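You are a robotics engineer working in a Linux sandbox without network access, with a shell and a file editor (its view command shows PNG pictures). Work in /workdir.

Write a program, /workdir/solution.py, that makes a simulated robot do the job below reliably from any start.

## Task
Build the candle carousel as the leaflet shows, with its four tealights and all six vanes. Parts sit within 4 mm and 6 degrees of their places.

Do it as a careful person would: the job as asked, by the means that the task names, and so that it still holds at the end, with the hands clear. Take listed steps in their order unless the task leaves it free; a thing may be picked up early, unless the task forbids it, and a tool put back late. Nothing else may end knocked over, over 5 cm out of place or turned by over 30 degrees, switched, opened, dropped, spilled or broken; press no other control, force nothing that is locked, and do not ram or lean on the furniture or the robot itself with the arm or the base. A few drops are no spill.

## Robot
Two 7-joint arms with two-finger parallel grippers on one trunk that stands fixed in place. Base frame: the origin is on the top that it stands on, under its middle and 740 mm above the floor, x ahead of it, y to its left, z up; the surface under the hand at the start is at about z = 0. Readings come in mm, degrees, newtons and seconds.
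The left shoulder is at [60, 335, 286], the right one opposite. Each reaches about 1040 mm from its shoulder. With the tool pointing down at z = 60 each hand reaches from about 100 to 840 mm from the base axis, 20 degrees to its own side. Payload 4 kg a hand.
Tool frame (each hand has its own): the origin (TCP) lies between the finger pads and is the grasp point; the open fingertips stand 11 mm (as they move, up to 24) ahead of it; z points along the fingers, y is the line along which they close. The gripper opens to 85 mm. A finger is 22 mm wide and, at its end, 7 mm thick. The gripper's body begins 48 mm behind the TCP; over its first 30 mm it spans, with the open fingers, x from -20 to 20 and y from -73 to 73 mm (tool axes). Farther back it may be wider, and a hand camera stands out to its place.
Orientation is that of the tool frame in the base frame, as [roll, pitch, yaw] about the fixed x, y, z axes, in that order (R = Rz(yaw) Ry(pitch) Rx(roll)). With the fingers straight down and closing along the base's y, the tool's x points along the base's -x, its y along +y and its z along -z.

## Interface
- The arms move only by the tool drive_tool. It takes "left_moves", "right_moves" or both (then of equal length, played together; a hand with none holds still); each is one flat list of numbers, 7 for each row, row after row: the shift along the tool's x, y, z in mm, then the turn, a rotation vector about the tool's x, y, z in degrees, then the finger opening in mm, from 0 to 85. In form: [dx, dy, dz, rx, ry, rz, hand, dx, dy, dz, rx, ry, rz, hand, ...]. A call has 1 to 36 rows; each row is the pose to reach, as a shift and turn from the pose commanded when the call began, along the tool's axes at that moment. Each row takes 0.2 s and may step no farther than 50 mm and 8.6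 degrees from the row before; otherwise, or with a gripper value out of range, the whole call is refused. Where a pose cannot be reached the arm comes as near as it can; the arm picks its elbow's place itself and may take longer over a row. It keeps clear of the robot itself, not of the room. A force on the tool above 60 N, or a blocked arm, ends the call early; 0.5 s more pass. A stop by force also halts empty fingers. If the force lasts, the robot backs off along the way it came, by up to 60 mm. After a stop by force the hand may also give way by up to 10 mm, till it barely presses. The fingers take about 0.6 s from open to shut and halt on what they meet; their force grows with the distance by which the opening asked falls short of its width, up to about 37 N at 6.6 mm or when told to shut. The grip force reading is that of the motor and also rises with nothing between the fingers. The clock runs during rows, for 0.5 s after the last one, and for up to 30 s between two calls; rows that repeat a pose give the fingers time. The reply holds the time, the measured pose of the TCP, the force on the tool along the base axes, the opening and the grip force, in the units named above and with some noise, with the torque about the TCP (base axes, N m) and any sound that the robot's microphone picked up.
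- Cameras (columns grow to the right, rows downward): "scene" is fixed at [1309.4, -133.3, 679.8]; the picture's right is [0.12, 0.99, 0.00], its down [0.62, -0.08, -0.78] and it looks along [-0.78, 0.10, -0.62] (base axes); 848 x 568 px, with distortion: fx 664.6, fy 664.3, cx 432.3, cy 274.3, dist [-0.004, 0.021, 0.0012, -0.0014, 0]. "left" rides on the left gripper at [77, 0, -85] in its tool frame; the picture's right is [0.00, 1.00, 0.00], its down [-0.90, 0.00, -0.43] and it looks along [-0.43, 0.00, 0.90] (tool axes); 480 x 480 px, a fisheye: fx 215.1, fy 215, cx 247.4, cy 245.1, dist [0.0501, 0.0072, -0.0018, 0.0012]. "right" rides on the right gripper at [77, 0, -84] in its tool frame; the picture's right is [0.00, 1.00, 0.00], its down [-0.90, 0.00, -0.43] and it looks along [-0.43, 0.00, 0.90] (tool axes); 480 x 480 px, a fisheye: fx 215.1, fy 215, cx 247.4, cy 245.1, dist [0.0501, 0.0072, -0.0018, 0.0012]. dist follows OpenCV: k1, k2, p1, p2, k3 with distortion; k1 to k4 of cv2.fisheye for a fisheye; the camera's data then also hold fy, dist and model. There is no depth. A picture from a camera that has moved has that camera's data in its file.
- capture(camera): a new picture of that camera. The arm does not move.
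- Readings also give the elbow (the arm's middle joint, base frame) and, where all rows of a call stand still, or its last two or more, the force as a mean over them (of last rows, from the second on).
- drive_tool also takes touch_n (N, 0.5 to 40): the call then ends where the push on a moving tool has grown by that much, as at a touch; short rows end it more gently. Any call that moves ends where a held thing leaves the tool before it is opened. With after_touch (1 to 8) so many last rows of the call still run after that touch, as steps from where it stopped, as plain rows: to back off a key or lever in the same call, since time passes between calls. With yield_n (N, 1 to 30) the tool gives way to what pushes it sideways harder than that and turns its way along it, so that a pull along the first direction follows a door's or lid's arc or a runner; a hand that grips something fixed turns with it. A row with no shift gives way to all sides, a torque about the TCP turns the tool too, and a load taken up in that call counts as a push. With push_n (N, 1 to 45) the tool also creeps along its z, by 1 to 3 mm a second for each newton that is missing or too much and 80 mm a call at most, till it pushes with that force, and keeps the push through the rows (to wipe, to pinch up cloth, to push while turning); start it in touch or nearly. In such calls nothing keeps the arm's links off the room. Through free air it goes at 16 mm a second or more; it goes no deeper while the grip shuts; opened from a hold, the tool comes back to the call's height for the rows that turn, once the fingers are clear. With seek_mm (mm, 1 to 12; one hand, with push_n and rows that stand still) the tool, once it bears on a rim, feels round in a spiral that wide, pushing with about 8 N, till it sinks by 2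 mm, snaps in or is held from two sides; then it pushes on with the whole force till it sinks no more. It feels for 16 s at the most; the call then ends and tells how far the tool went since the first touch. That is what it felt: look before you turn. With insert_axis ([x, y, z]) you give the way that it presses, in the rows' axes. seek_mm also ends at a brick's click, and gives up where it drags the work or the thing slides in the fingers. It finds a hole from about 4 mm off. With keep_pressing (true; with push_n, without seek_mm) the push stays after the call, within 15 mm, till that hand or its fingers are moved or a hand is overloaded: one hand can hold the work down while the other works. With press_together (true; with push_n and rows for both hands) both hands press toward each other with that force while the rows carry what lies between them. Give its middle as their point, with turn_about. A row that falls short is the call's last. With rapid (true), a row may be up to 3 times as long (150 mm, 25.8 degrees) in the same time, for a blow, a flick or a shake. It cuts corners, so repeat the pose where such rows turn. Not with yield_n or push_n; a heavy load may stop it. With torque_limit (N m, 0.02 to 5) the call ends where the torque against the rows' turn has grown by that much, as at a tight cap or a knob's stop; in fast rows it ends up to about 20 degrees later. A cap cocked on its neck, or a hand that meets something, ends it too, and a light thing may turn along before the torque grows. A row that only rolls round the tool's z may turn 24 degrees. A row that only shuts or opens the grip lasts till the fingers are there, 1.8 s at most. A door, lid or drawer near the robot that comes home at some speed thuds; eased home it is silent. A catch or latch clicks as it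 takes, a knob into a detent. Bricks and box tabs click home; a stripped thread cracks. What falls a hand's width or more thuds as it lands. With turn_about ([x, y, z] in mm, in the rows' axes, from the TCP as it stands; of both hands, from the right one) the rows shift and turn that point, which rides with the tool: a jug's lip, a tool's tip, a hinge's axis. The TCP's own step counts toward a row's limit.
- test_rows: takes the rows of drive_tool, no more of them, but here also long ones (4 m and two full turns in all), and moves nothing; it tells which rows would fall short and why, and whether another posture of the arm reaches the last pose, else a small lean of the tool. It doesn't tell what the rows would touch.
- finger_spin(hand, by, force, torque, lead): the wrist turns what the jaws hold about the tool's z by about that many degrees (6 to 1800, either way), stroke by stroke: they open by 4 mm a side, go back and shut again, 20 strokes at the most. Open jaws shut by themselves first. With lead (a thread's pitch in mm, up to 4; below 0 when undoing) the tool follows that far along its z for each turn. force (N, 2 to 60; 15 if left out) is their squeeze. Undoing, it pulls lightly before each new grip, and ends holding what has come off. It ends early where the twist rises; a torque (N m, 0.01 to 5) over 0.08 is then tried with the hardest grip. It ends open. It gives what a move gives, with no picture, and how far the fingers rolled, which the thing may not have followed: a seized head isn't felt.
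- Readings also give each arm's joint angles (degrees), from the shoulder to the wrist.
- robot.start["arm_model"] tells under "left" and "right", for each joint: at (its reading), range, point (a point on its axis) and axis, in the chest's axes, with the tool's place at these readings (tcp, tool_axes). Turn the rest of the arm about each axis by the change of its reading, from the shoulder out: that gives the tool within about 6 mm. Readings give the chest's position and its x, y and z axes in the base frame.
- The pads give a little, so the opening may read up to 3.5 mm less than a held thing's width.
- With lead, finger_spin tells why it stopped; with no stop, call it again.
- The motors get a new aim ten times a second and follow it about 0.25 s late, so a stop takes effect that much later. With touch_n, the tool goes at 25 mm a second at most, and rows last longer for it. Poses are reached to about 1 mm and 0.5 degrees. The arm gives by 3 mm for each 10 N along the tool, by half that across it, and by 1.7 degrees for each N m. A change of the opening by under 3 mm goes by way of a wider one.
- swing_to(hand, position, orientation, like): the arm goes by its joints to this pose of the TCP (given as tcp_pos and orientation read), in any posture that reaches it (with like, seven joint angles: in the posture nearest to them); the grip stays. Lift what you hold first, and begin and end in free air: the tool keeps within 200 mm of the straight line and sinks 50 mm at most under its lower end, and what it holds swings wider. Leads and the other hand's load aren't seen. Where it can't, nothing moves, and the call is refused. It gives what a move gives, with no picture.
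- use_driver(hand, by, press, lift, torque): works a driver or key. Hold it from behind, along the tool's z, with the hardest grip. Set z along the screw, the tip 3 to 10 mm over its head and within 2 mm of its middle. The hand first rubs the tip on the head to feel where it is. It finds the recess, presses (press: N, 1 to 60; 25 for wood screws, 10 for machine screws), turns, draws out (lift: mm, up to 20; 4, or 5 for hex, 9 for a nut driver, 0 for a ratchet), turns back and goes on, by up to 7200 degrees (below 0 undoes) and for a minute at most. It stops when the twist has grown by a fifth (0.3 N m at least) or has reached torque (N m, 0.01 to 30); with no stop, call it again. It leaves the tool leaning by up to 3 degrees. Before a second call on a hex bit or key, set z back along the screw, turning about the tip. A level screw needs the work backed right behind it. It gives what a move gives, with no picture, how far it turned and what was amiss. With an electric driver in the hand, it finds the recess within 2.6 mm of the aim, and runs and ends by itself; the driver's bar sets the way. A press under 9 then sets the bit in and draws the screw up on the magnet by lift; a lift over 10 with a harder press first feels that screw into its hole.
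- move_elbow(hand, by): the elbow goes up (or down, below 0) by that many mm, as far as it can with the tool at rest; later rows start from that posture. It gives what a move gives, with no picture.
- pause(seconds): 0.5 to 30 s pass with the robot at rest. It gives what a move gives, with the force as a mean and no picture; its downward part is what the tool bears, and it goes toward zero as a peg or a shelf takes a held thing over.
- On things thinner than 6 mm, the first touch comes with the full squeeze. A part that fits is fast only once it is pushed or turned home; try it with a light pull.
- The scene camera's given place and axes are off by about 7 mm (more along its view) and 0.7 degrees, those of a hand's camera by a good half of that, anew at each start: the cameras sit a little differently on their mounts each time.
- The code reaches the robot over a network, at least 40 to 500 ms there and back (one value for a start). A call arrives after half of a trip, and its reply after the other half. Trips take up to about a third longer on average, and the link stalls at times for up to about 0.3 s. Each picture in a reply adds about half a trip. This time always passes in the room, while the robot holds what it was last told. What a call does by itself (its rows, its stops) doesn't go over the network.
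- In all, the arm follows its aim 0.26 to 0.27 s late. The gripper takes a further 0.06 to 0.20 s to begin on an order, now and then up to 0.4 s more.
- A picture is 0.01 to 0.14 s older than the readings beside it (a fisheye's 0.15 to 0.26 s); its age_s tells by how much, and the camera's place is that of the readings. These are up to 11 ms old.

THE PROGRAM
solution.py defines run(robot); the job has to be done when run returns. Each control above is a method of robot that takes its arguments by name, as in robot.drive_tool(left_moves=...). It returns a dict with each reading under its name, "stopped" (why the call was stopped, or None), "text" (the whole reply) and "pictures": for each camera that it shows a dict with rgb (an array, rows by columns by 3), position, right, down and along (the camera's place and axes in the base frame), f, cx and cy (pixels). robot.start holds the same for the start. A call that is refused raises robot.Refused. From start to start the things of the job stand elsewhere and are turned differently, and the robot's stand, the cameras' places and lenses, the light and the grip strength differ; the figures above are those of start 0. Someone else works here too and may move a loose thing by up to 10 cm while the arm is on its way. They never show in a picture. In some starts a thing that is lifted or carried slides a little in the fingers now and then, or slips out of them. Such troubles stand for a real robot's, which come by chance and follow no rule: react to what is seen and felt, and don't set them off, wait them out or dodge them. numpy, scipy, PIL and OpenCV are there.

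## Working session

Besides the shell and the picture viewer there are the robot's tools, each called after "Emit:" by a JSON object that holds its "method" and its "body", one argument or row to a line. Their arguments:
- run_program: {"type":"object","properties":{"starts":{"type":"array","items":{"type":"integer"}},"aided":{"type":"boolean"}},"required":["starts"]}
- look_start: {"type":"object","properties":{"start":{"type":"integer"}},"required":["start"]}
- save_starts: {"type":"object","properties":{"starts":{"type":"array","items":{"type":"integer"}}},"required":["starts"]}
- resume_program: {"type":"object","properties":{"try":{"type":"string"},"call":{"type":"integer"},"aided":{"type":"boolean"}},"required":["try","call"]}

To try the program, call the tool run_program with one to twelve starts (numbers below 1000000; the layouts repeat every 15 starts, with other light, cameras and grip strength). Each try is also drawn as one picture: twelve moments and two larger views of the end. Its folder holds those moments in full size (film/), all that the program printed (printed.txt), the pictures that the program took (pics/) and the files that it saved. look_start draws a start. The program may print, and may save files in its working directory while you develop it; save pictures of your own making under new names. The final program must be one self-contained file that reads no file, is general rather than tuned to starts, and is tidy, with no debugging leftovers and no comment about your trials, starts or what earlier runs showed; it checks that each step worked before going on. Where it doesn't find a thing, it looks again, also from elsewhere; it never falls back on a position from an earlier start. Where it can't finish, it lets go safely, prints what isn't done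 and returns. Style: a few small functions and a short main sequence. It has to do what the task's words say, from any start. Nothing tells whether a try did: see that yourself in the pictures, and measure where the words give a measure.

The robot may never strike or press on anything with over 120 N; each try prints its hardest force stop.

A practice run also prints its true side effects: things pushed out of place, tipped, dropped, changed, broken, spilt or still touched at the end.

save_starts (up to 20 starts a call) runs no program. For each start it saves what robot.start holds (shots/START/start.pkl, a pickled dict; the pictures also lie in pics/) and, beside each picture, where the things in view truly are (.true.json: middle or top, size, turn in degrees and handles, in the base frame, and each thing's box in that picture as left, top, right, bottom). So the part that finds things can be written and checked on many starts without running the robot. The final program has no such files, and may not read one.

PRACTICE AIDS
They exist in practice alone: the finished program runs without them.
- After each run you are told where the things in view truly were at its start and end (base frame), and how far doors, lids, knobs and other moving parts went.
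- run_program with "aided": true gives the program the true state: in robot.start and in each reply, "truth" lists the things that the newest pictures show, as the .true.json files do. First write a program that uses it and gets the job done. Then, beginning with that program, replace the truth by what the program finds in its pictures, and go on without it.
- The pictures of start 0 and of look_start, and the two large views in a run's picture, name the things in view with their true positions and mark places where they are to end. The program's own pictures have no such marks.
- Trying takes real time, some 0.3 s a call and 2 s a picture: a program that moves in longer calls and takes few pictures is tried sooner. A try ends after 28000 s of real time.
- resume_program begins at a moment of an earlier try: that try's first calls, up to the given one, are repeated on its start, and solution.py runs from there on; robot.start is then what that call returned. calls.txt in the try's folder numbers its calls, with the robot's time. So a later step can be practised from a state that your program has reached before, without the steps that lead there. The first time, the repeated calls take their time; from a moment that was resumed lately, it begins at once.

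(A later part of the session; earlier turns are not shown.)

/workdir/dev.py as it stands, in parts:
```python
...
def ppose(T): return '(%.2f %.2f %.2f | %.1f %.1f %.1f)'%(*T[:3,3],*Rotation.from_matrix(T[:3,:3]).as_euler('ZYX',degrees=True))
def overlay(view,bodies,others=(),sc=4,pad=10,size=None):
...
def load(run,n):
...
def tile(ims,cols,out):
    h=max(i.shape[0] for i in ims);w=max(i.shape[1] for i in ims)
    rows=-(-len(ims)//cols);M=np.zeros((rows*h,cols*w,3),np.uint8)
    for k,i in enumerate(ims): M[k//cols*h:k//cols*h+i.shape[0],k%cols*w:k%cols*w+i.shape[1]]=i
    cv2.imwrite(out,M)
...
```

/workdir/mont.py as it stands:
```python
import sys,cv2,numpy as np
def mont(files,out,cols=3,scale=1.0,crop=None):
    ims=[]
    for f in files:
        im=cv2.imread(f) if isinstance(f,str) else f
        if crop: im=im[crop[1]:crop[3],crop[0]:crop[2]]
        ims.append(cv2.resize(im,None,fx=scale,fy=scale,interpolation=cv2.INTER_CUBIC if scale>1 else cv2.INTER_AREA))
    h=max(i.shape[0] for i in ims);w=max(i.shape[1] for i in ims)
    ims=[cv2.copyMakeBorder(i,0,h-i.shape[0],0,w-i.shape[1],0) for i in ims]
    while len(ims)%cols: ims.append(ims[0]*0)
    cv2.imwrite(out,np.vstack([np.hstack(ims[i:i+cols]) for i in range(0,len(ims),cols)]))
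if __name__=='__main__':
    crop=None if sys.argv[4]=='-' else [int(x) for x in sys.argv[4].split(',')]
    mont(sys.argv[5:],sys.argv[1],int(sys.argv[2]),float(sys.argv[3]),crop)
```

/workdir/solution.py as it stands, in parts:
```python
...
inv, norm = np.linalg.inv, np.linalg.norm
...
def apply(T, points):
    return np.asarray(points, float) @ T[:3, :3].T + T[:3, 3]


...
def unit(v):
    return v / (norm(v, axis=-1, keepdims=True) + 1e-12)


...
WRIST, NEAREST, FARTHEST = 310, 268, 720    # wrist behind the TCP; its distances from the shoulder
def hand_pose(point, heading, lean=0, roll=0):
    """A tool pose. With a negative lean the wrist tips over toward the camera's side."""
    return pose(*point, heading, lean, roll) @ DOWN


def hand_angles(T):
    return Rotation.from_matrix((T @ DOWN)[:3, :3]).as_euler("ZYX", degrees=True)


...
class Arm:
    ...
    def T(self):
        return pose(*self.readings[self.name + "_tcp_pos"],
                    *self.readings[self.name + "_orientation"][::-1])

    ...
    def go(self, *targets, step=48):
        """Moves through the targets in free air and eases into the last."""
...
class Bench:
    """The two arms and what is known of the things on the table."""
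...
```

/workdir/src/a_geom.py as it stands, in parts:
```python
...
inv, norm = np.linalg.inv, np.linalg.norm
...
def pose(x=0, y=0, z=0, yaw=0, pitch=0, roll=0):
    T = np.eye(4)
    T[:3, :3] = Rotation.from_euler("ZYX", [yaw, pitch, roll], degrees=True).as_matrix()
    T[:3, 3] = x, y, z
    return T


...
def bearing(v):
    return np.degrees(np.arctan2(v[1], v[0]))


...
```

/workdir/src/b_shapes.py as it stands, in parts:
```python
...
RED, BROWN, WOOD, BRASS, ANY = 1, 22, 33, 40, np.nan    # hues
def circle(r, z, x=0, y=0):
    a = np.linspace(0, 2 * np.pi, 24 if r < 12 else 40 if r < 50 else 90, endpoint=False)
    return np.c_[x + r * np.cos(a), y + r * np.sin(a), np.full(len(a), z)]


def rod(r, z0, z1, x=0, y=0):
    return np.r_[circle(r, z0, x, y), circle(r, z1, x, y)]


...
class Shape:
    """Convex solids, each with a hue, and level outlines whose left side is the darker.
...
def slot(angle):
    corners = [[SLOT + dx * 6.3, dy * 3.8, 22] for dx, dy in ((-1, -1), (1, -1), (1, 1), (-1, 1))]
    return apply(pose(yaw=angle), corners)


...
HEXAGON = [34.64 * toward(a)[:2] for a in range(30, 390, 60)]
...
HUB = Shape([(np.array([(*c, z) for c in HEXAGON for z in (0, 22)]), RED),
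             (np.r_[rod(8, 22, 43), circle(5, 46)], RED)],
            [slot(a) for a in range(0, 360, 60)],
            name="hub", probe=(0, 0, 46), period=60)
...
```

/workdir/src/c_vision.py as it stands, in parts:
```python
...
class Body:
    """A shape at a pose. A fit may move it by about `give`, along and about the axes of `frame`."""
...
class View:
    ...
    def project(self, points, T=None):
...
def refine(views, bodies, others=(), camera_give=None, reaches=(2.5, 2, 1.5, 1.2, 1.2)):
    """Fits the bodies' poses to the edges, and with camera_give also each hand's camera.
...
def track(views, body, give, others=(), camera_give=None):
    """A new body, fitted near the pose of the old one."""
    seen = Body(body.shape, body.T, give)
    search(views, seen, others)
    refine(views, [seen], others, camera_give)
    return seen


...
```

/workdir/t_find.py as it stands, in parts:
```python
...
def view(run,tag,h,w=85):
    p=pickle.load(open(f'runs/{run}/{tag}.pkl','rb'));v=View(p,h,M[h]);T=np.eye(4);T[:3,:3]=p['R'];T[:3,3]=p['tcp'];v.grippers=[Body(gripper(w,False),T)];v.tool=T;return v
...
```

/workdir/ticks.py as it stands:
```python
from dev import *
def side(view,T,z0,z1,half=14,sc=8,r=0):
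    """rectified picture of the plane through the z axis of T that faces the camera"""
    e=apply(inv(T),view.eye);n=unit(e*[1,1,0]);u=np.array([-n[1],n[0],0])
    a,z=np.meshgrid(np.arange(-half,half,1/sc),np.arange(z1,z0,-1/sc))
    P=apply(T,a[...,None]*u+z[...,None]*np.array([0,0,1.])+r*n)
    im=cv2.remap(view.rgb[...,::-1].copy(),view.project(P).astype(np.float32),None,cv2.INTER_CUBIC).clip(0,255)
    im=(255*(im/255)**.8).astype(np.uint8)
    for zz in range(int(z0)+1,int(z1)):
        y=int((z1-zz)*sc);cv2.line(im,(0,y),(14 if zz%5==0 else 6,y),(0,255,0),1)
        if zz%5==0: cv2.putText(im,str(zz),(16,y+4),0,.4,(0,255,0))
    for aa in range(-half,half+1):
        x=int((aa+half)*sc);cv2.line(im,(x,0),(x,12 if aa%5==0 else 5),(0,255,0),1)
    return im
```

View /workdir/runs/009_start1/film.png

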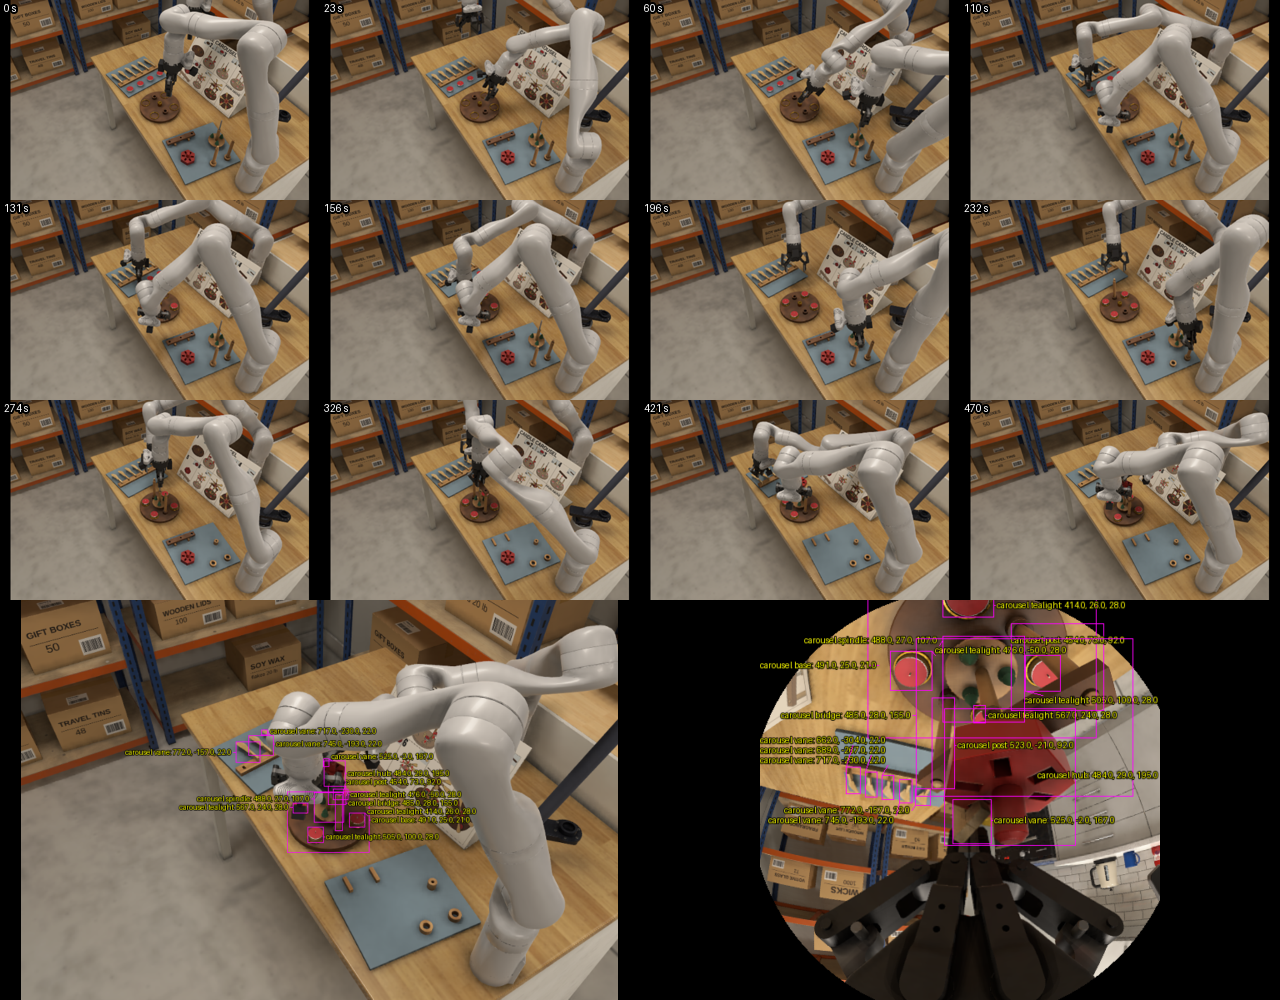

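```bash
cd /workdir && cat src/[a-e]_*.py > solution.py && cat >> solution.py <<'EOF'

np.set_printoptions(suppress=True, precision=1, linewidth=200)
def swivel(arm):
    w = apply(arm.T, (0, 0, -WRIST)); ax = unit(w - arm.shoulder)
    e = np.array(arm.readings[arm.name + '_elbow']) - arm.shoulder; e -= ax * (ax @ e)
    up = unit(np.array([0, 0, 1.]) - ax * ax[2])
    return np.degrees(np.arctan2(np.cross(up, e) @ ax, up @ e)), norm(e)
def run(robot):
    bench = Bench(robot)
    def log(arm, tag):
        print(tag, 't%.1f' % arm.readings['t'], arm.name[0], arm.T[:3, 3], hand_angles(arm.T), 'sw %.0f r %.0f' % swivel(arm), np.array(arm.readings[arm.name + '_elbow']), np.array(arm.readings[arm.name + '_joint angles']).round(0), [k for k in arm.readings if 'leant' in k or 'short' in k or 'reach' in k])
    for fix in (0, 1):
      for arm, seq in ((bench.right, [((600, -150, 260), 159, -22), ((700, -200, 200), -37, 0), ((500, 0, 260), -150, -15), ((700, -200, 200), -37, 0), ((500, 0, 260), 90, -15), ((700, -200, 200), -37, 0), ((500, 0, 260), 30, -15), ((700, -250, 250), -60, 0)]),
                     (bench.left, [((500, 20, 260), 160, 0), ((200, 250, 260), 260, -15), ((500, 20, 260), 60, 0), ((330, 250, 150), 220, 0), ((500, 20, 260), 300, 0), ((350, 250, 260), 0, 0)])):
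        log(arm, 'start')
        for p, h, l in seq:
            try: arm.go(hand_pose(p, h, l))
            except Trouble as t: print(t, arm.readings['text'][:0], [x for x in arm.readings['text'].split('\n') if not x.startswith(('left', 'right', 'chest', 't:'))])
            log(arm, ' go')
            if fix:
                r = robot.move_elbow(hand=arm.name, by=300); arm.readings.update(r)
                log(arm, '   up'); print('      ', [x for x in r['text'].split('\n') if not x.startswith(('left', 'right', 'chest', 't:'))])
EOF
```

```text
(no output)
```

Emit:
{"method": "run_program", "body": {
  "starts": [1],
  "aided": true
}}

```text
start 1: the program ran to its end; ended at 165 s after 57 calls; force stops 0; side effects: none; picture: runs/010_start1/film.png
truly, at the start (base frame, mm): carousel base middle [517.0, 12.0, 21.0], turned 133.0 degrees; carousel vane middle [800.0, -122.0, 22.0], turned -37.0 degrees; carousel vane middle [772.0, -159.0, 22.0], turned -37.0 degrees; carousel vane middle [745.0, -195.0, 22.0], turned -37.0 degrees; carousel vane middle [717.0, -232.0, 22.0], turned -37.0 degrees; carousel vane middle [689.0, -269.0, 22.0], turned -37.0 degrees; carousel vane middle [661.0, -305.0, 22.0], turned -37.0 degrees; carousel tealight middle [705.0, -63.0, 17.0], turned 143.0 degrees; carousel tealight middle [663.0, -118.0, 17.0], turned 143.0 degrees; carousel tealight middle [621.0, -174.0, 17.0], turned 143.0 degrees; carousel tealight middle [578.0, -230.0, 17.0], turned 143.0 degrees; carousel post middle [147.0, 236.0, 81.0], turned 128.0 degrees; carousel post middle [206.0, 282.0, 81.0], turned 128.0 degrees; carousel spindle middle [206.0, 168.0, 96.0], turned 128.0 degrees; carousel bridge middle [370.0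, 193.0, 27.0], turned -142.0 degrees; carousel hub middle [320.0, 281.0, 32.0], turned 128.0 degrees
truly, at the end (base frame, mm): carousel base middle [517.0, 12.0, 21.0], turned 133.0 degrees; carousel vane middle [800.0, -122.0, 22.0], turned -37.0 degrees; carousel vane middle [772.0, -159.0, 22.0], turned -37.0 degrees; carousel vane middle [745.0, -195.0, 22.0], turned -37.0 degrees; carousel vane middle [717.0, -232.0, 22.0], turned -37.0 degrees; carousel vane middle [689.0, -269.0, 22.0], turned -37.0 degrees; carousel vane middle [661.0, -305.0, 22.0], turned -37.0 degrees; carousel tealight middle [705.0, -63.0, 17.0], turned 143.0 degrees; carousel tealight middle [663.0, -118.0, 17.0], turned 143.0 degrees; carousel tealight middle [621.0, -174.0, 17.0], turned 143.0 degrees; carousel tealight middle [578.0, -230.0, 17.0], turned 143.0 degrees; carousel post middle [147.0, 236.0, 81.0], turned 128.0 degrees; carousel post middle [206.0, 282.0, 81.0], turned 128.0 degrees; carousel spindle middle [206.0, 168.0, 96.0], turned 128.0 degrees; carousel bridge middle [370.0, 193.0, 27.0], turned -142.0 degrees; carousel hub middle [320.0, 281.0, 32.0], turned 128.0 degrees
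      []
 go t135.1 l [199.7 250.1 260.2] [-99.9 -15.2   0.1] sw -20 r 313 [-58.  444.2 671.6] [ 42. -23.  26. 133.  -6.  66. -95.] ['right hand out of reach, approached as far as the arm can', 'left hand out of reach, approached as far as the arm can']
   up t136.3 l [200.  250.2 260.1] [-99.9 -15.2   0. ] sw -14 r 313 [-64.  416.  679.1] [ 32. -21.  21. 133.  -8.  67. -90.] ['right hand out of reach, approached as far as the arm can', 'left hand out of reach, approached as far as the arm can']
       []
 go t143.0 l [500.1  19.5 259.9] [60.  0. -0.] sw -4 r 203 [261.3 209.8 638.1] [32. 34. -6. 69.  3. 78. 82.] ['right hand out of reach, approached as far as the arm can', 'left hand out of reach, approached as far as the arm can']
   up t143.9 l [499.9  19.7 260. ] [60.  -0.  -0.1] sw -4 r 202 [261.3 209.8 638.1] [32. 34. -6. 69.  3. 78. 82.] ['right hand out of reach, approached as far as the arm can', 'left hand out of reach, approached as far as the arm can']
       []
 go t149.8 l [330.2 249.1 149.1] [-140.    -0.1   -0.1] sw 6 r 310 [130.9 276.4 698.5] [ 42.  11.  30. 130.  -9.  41. -46.] ['right hand out of reach, approached as far as the arm can', 'left hand out of reach, approached as far as the arm can']
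   up t150.7 l [330.3 249.1 149.1] [-140.    -0.1   -0.1] sw 6 r 310 [130.9 276.4 698.5] [ 42.  11.  30. 130.  -9.  41. -46.] ['right hand out of reach, approached as far as the arm can', 'left hand out of reach, approached as far as the arm can']
       []
 go t153.9 l [499.9  20.  259.6] [-60.1   0.   -0. ] sw 29 r 204 [204.  112.3 617.9] [  58.   38.   44.   70.  -25.   82. -136.] ['right hand out of reach, approached as far as the arm can', 'left hand out of reach, approached as far as the arm can']
   up t155.4 l [500.2  20.1 259.7] [-60.1   0.   -0. ] sw 17 r 204 [218.4 148.3 631. ] [  50.   35.   27.   70.  -15.   79. -144.] ['right hand out of reach, approached as far as the arm can', 'left hand out of reach, approached as far as the arm can']
       []
 go t164.5 l [350.5 250.1 259.8] [-0.2  0.   0.2] sw -1 r 293 [ 79.4 335.5 704.4] [ -3.   3. -19. 113.   1.  64. 163.] ['right hand out of reach, approached as far as the arm can', 'left hand out of reach, approached as far as the arm can']
   up t165.4 l [350.5 250.1 259.7] [-0.1  0.   0.2] sw -1 r 293 [ 79.4 335.5 704.4] [ -3.   3. -19. 113.   1.  64. 163.] ['right hand out of reach, approached as far as the arm can', 'left hand out of reach, approached as far as the arm can']
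       []
```

```bash
cd /workdir && cat runs/010_start1/printed.txt | cut -c1-230 | head -50
```

```text
start t0.0 r [ 414.9 -198.4  351.3] [ 0.  0. -0.] sw 25 r 244 [ 174.9 -399.3  681.4] [-28.  20. -67.  87.  18.  85. 141.] []
 go t6.8 r [ 600.3 -150.2  260.5] [158.9 -21.9  -0.1] sw 13 r 89 [ 408.4 -278.7  518.2] [  9.  57. -14.  29.  -2. 112. -40.] []
 go t12.5 r [ 700.  -199.7  199.8] [-37.2   0.   -0.1] sw 24 r 123 [ 408.5 -312.2  522.7] [  4.  56. -26.  40.  22.  87. 123.] []
 go t16.5 r [500.3   0.2 260.2] [-150.   -14.8   -0. ] sw 5 r 132 [ 323.  -153.4  567.7] [ 35.  48.  -4.  43.   1. 104.  -7.] []
 go t20.4 r [ 700.4 -199.9  199.7] [-37.    0.    0.1] sw 24 r 125 [ 405.9 -314.1  524.1] [  4.  56. -26.  40.  21.  87. 123.] []
 go t28.1 r [500.    0.1 260. ] [ 90.  -15.1   0.1] sw -8 r 223 [ 226.6 -203.6  649.9] [  39.   30.   16.   78.  -23.   68. -108.] []
 go t35.6 r [ 700.  -200.5  200.7] [-37.1   0.1   0. ] sw 24 r 125 [ 409.  -314.5  525.8] [  4.  56. -26.  40.  22.  87. 123.] []
 go t38.4 r [500.3   0.5 261. ] [ 30.1 -14.9  -0. ] sw 26 r 240 [ 275.9 -297.4  646.1] [ 10.  32. -45.  84.  31.  61. 149.] []
 go t41.8 r [ 700.1 -250.6  249.6] [-59.9  -0.    0.1] sw 21 r 112 [ 394.9 -330.4  540.9] [  1.  53. -22.  35.  17.  93. 107.] []
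start t41.8 l [433.1 154.6 314.4] [0. 0. 0.] sw -12 r 248 [182.1 331.7 690.8] [  2.  17. -32.  87.   9.  78. 146.] []
 go t47.6 l [500.1  20.  259.7] [160.   -0.1   0. ] sw 0 r 202 [252.9 196.9 638.2] [ 36.  33.   2.  69.  -1.  78. -14.] []
 go t51.1 l [200.  250.6 260.1] [-100.1  -15.2   -0.1] sw -11 r 313 [-66.9 401.4 680.2] [ 27. -20.  18. 133. -10.  67. -86.] []
 go t57.9 l [499.9  20.2 259.3] [60.  -0.2  0.1] sw -7 r 201 [266.1 218.1 634.4] [ 30.  34. -10.  69.   6.  78.  81.] []
 go t63.6 l [330.7 249.7 149.5] [-139.9   -0.2    0. ] sw 5 r 308 [130.  284.6 695.2] [ 38.  11.  25. 129.  -7.  41. -47.] []
 go t66.8 l [499.7  20.4 260.1] [-60.2  -0.2  -0.1] sw 26 r 205 [205.4 122.6 622.1] [  56.   36.   40.   70.  -23.   81. -138.] []
 go t76.0 l [349.5 249.5 259.7] [ 0.  -0.2  0.1] sw -0 r 292 [ 78.9 331.3 705.7] [ 10.   2.  -6. 113.   0.  64. 164.] []
start t76.0 r [ 700.1 -250.3  249.6] [-59.8   0.    0.1] sw 21 r 111 [ 396.  -331.1  540.1] [  1.  53. -22.  35.  17.  93. 107.] []
 go t80.5 r [ 599.9 -149.3  260.4] [158.8 -21.9   0.1] sw 12 r 89 [ 407.9 -275.5  518.9] [ 10.  56.  -9.  29.  -6. 113. -39.] []
   up t81.4 r [ 599.9 -149.2  260.1] [158.8 -22.    0.1] sw 12 r 89 [ 407.9 -275.5  518.9] [ 10.  57.  -9.  29.  -6. 113. -39.] ['right hand out of reach, approached as far as the arm can']
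       []
 go t87.1 r [ 699.7 -199.7  199.8] [-37.1  -0.1  -0.1] sw 25 r 127 [ 403.6 -315.5  524.4] [  4.  56. -26.  40.  21.  87. 123.] ['right hand out of reach, approached as far as the arm can']
   up t88.3 r [ 700.  -199.8  200.3] [-37.1  -0.1  -0. ] sw 15 r 123 [ 400.2 -295.8  528.3] [  7.  55. -15.  40.  12.  86. 126.] ['right hand out of reach, approached as far as the arm can']
       []
 go t92.3 r [500.1   0.5 260.3] [-150.   -14.7    0.1] sw -4 r 131 [ 310.9 -138.2  566.7] [ 38.  48.   7.  43.  -6. 104.  -4.] ['right hand out of reach, approached as far as the arm can']
   up t93.2 r [500.3   0.3 260.3] [-150.   -14.7    0. ] sw -4 r 131 [ 310.9 -138.2  566.7] [ 38.  48.   7.  43.  -6. 104.  -4.] ['right hand out of reach, approached as far as the arm can']
       []
 go t97.2 r [ 700.2 -199.7  200.3] [-37.2   0.1   0.1] sw 16 r 123 [ 403.  -297.   529.6] [  7.  55. -16.  40.  12.  86. 126.] ['right hand out of reach, approached as far as the arm can']
   up t98.0 r [ 700.  -199.5  200.5] [-37.2   0.1   0.1] sw 16 r 123 [ 403.  -297.   529.6] [  7.  55. -16.  40.  13.  86. 126.] ['right hand out of reach, approached as far as the arm can']
       []
 go t105.7 r [500.3   0.  260.2] [ 90.3 -15.1  -0. ] sw -15 r 223 [ 216.9 -176.6  646. ] [  47.   31.   29.   79.  -30.   70. -102.] ['right hand out of reach, approached as far as the arm can']
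   up t107.0 r [500.5  -0.1 260.5] [ 89.8 -15.1   0. ] sw -7 r 224 [ 226.  -206.1  651.2] [  38.   29.   15.   78.  -22.   68. -108.] ['right hand out of reach, approached as far as the arm can']
       []
 go t114.7 r [ 700.3 -199.6  200.5] [-37.2  -0.1  -0. ] sw 25 r 124 [ 407.4 -315.3  523.1] [  4.  56. -27.  40.  22.  87. 122.] ['right hand out of reach, approached as far as the arm can']
   up t115.8 r [ 700.3 -199.4  200.7] [-37.2  -0.2  -0. ] sw 18 r 123 [ 402.7 -300.7  527.5] [  5.  55. -21.  40.  17.  86. 124.] ['right hand out of reach, approached as far as the arm can']
       []
 go t118.6 r [499.3   0.1 260.5] [ 29.9 -14.9  -0.1] sw 22 r 239 [ 262.2 -287.7  651. ] [ 13.  30. -40.  84.  27.  59. 152.] ['right hand out of reach, approached as far as the arm can']
   up t120.6 r [499.6  -0.2 259.7] [ 29.8 -14.9  -0. ] sw 3 r 242 [ 207.2 -234.2  668.4] [ 35.  25.  -4.  86.   5.  55. 169.] ['right hand out of reach, approached as far as the arm can']
       []
 go t124.0 r [ 700.2 -250.3  249.8] [-60.2   0.2   0.1] sw -13 r 111 [ 385.4 -266.2  544.5] [ 12.  52.  18.  36. -14.  93. 118.] ['right hand out of reach, approached as far as the arm can']
   up t124.9 r [ 700.1 -250.2  249.8] [-60.2   0.1   0.2] sw -14 r 111 [ 385.5 -265.3  544.1] [ 12.  52.  18.  36. -14.  93. 118.] ['right hand out of reach, approached as far as the arm can']
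       []
start t124.9 l [349.6 249.6 259.7] [ 0.1 -0.2  0.1] sw -0 r 292 [ 78.9 331.3 705.7] [ 10.   2.  -6. 113.   0.  64. 164.] ['right hand out of reach, approached as far as the arm can']
 go t130.6 l [499.9  19.7 260.4] [160.   -0.2   0. ] sw 10 r 203 [232.6 167.5 635.9] [ 44.  34.  17.  69. -10.  78.  -8.] ['right hand out of reach, approached as far as the arm can']
   up t131.5 l [499.9  19.8 260.2] [160.   -0.2   0. ] sw 10 r 203 [232.6 167.5 635.9] [ 44.  34.  17.  69. -10.  78.  -8.] ['right hand out of reach, approached as far as the arm can', 'left hand out of reach, approached as far a
       []
 go t135.1 l [199.7 250.1 260.2] [-99.9 -15.2   0.1] sw -20 r 313 [-58.  444.2 671.6] [ 42. -23.  26. 133.  -6.  66. -95.] ['right hand out of reach, approached as far as the arm can', 'left hand out of reach, approached as far as
   up t136.3 l [200.  250.2 260.1] [-99.9 -15.2   0. ] sw -14 r 313 [-64.  416.  679.1] [ 32. -21.  21. 133.  -8.  67. -90.] ['right hand out of reach, approached as far as the arm can', 'left hand out of reach, approached as far 
       []
 go t143.0 l [500.1  19.5 259.9] [60.  0. -0.] sw -4 r 203 [261.3 209.8 638.1] [32. 34. -6. 69.  3. 78. 82.] ['right hand out of reach, approached as far as the arm can', 'left hand out of reach, approached as far as the arm can']
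   up t143.9 l [499.9  19.7 260. ] [60.  -0.  -0.1] sw -4 r 202 [261.3 209.8 638.1] [32. 34. -6. 69.  3. 78. 82.] ['right hand out of reach, approached as far as the arm can', 'left hand out of reach, approached as far as the arm 
```

```bash
cd /workdir && python3 -c "
from dev import *
ims=[]
d=load(9,41)
for k in (0,2):
  for v in d['views']: ims.append(overlay(v,d['bodies'][k:k+1],d['others']+[b for b in d['bodies'] if b is not d['bodies'][k]],size=520,pad=14))
d=load(9,38);ims.append(overlay(d['views'][1],d['bodies'][:1],d['others'],size=520,pad=14))
d=load(9,40);ims.append(overlay(d['views'][0],d['bodies'][:1],d['others'],size=520,pad=14))
tile(ims,3,'v/a.png')
"
```

```text
(no output)
```

View /workdir/v/a.png

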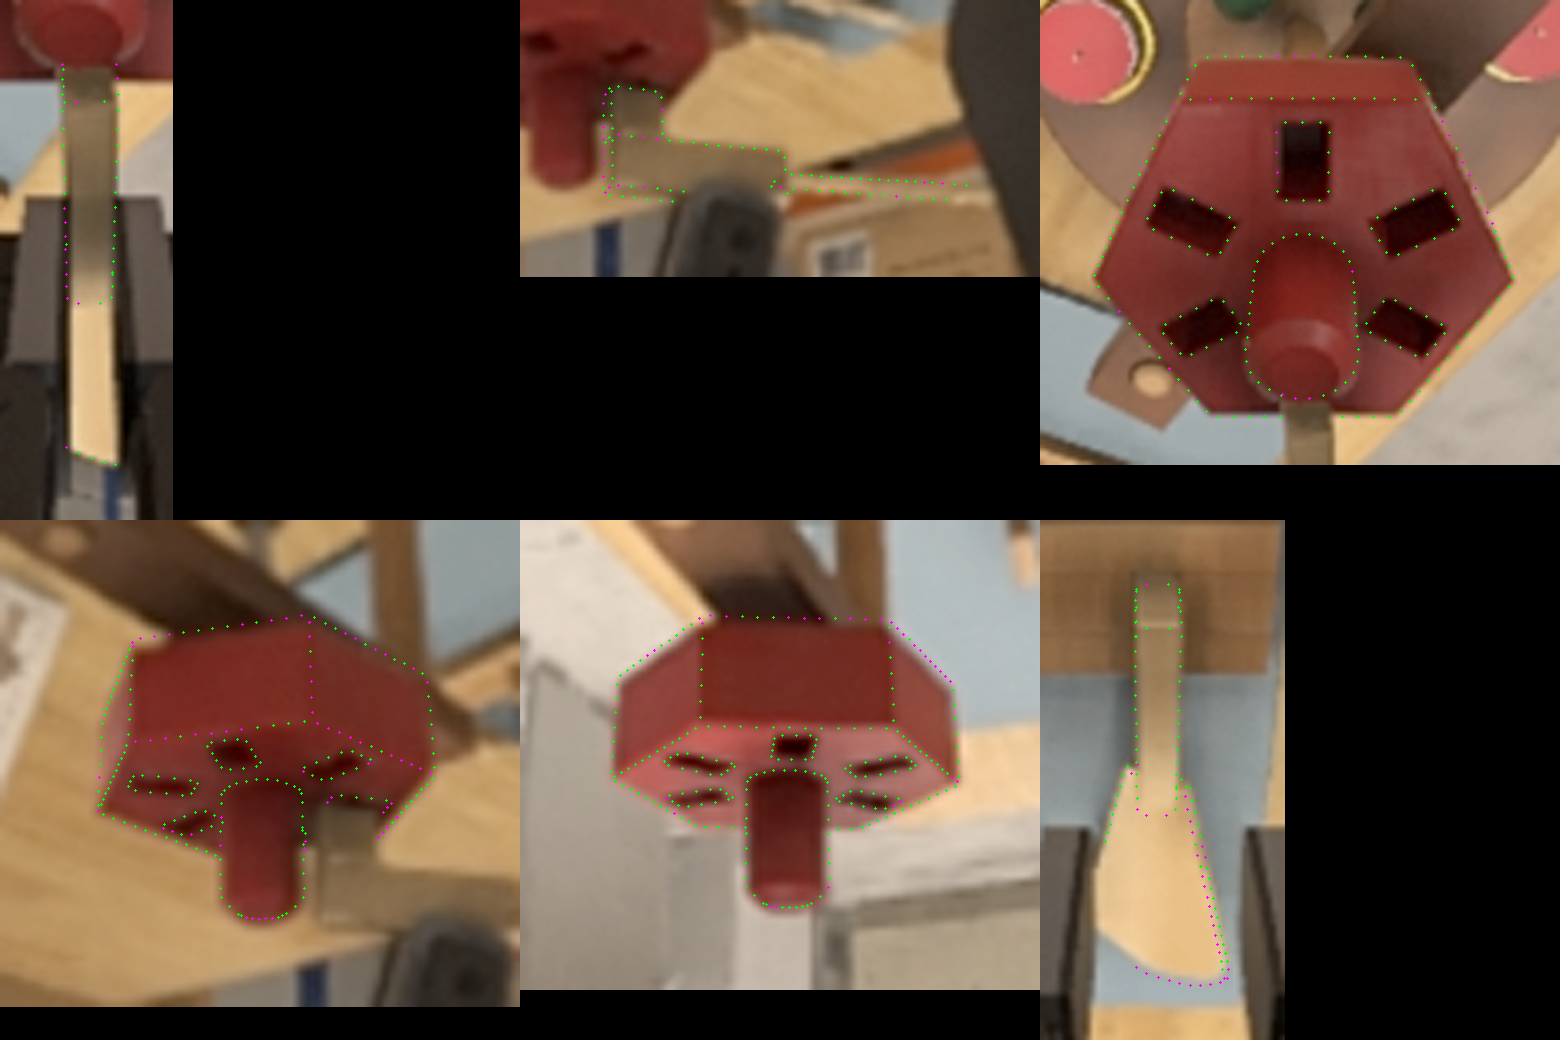

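```bash
cd /workdir && grep -o '"name": "carousel hub"[^}]*' shots/1/pics/000_scene.true.json; cat >> ticks.py <<'EOF'
def plane(view,T,xs,zs,y=0,sc=10):
    """rectified x-z plane of the frame T at the given y"""
    a,z=np.meshgrid(np.arange(xs[0],xs[1],1/sc),np.arange(zs[1],zs[0],-1/sc))
    P=apply(T,np.stack([a,a*0+y,z],-1))
    im=cv2.remap(view.rgb[...,::-1].copy(),view.project(P).astype(np.float32),None,cv2.INTER_CUBIC).clip(0,255)
    im=(255*(im/255)**.7).astype(np.uint8)
    for zz in range(zs[0]+1,zs[1]):
        yy=int((zs[1]-zz)*sc);cv2.line(im,(0,yy),(14 if zz%5==0 else 6,yy),(0,255,0),1)
        if zz%5==0: cv2.putText(im,str(zz),(16,yy+4),0,.4,(0,255,0))
    for aa in range(xs[0]+1,xs[1]):
        x=int((aa-xs[0])*sc);cv2.line(im,(x,0),(x,12 if aa%5==0 else 5),(0,255,0),1)
        if aa%5==0: cv2.putText(im,str(aa),(x-5,24),0,.4,(0,255,0))
    return im
EOF
python3 -c "
from ticks import *
ims=[]
d=load(9,38);b=d['bodies'][0];v=d['views'][1]
e=apply(inv(b.T),v.eye);k=round(bearing(e)/60)*60;T=b.T@pose(yaw=k+90)
ims.append(plane(v,T,(-25,25),(-10,52),-30));ims.append(side(v,b.T,-10,52,14,10))
d=load(9,41);b=d['bodies'][0];ims.append(plane(d['views'][1],b.T,(-20,50),(-20,42),3.5))
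cv2.imwrite('v/a.png',np.hstack(ims))
for n in (36,37,38,41):
    d=load(9,n);b=[x for x in d['bodies'] if x.shape is HUB][0]
    for top,bot in ((22,0),(22,2),(20,0),(21,0)):
        H=Shape([(np.array([(*c, z) for c in HEXAGON for z in (bot, top)]), RED),(np.r_[rod(8, top, 43), circle(5, 46)], RED)],[slot(a)+[0,0,top-22] for a in range(0, 360, 60)],name='hub',period=60)
        s=track(d['views'],Body(H,b.T),(1,1,1.9,.5,.5,1.9),d['others']+[x for x in d['bodies'] if x is not b])
        refine(d['views'],[s],d['others']+[x for x in d['bodies'] if x is not b])
        print(n,top,bot,ppose(s.T),round(s.support,2),[t['centre'] for t in d['truth'] if 'hub' in t['name']])
"
```

```text
"name": "carousel hub", "centre": [320.0, 281.0, 32.0], "size": [60.0, 69.0, 46.0], "yaw": 128.0, "tilt": 0, "foot_top_z": [9.0, 55.0], "box": [483, 425, 523, 470]
36 22 0 (319.18 283.09 7.02 | 7.4 0.1 0.3) 0.91 [[320.0, 282.0, 32.0]]
36 22 2 (319.61 282.90 7.58 | 7.3 -0.2 0.0) 0.9 [[320.0, 282.0, 32.0]]
36 20 0 (319.61 282.88 9.59 | 7.3 -0.3 0.0) 0.93 [[320.0, 282.0, 32.0]]
36 21 0 (319.41 282.99 8.31 | 7.3 -0.1 0.1) 0.92 [[320.0, 282.0, 32.0]]
37 22 0 (518.83 10.53 219.34 | 49.7 -0.0 -0.3) 0.77 [[519.0, 10.0, 243.0]]
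37 22 2 (518.86 10.56 219.28 | 49.7 -0.1 -0.3) 0.87 [[519.0, 10.0, 243.0]]
37 20 0 (518.84 10.55 221.25 | 49.7 -0.0 -0.4) 0.88 [[519.0, 10.0, 243.0]]
37 21 0 (519.00 10.64 220.44 | 49.6 -0.2 -0.3) 0.89 [[519.0, 10.0, 243.0]]
38 22 0 (517.13 12.39 170.04 | 49.9 0.0 -0.4) 0.85 [[518.0, 12.0, 195.0]]
38 22 2 (517.09 12.41 169.96 | 49.9 0.0 -0.3) 0.9 [[518.0, 12.0, 195.0]]
38 20 0 (517.08 12.44 171.95 | 49.9 -0.1 -0.2) 0.9 [[518.0, 12.0, 195.0]]
38 21 0 (517.18 12.39 171.15 | 49.8 0.0 -0.5) 0.9 [[518.0, 12.0, 195.0]]
41 22 0 (517.08 12.13 170.18 | 50.1 -0.2 0.0) 0.79 [[518.0, 12.0, 195.0]]
41 22 2 (517.07 12.10 170.05 | 50.0 -0.0 0.1) 0.81 [[518.0, 12.0, 195.0]]
41 20 0 (517.10 12.09 172.00 | 50.0 -0.0 0.1) 0.83 [[518.0, 12.0, 195.0]]
41 21 0 (517.07 12.18 171.27 | 50.1 -0.3 0.1) 0.83 [[518.0, 12.0, 195.0]]
```

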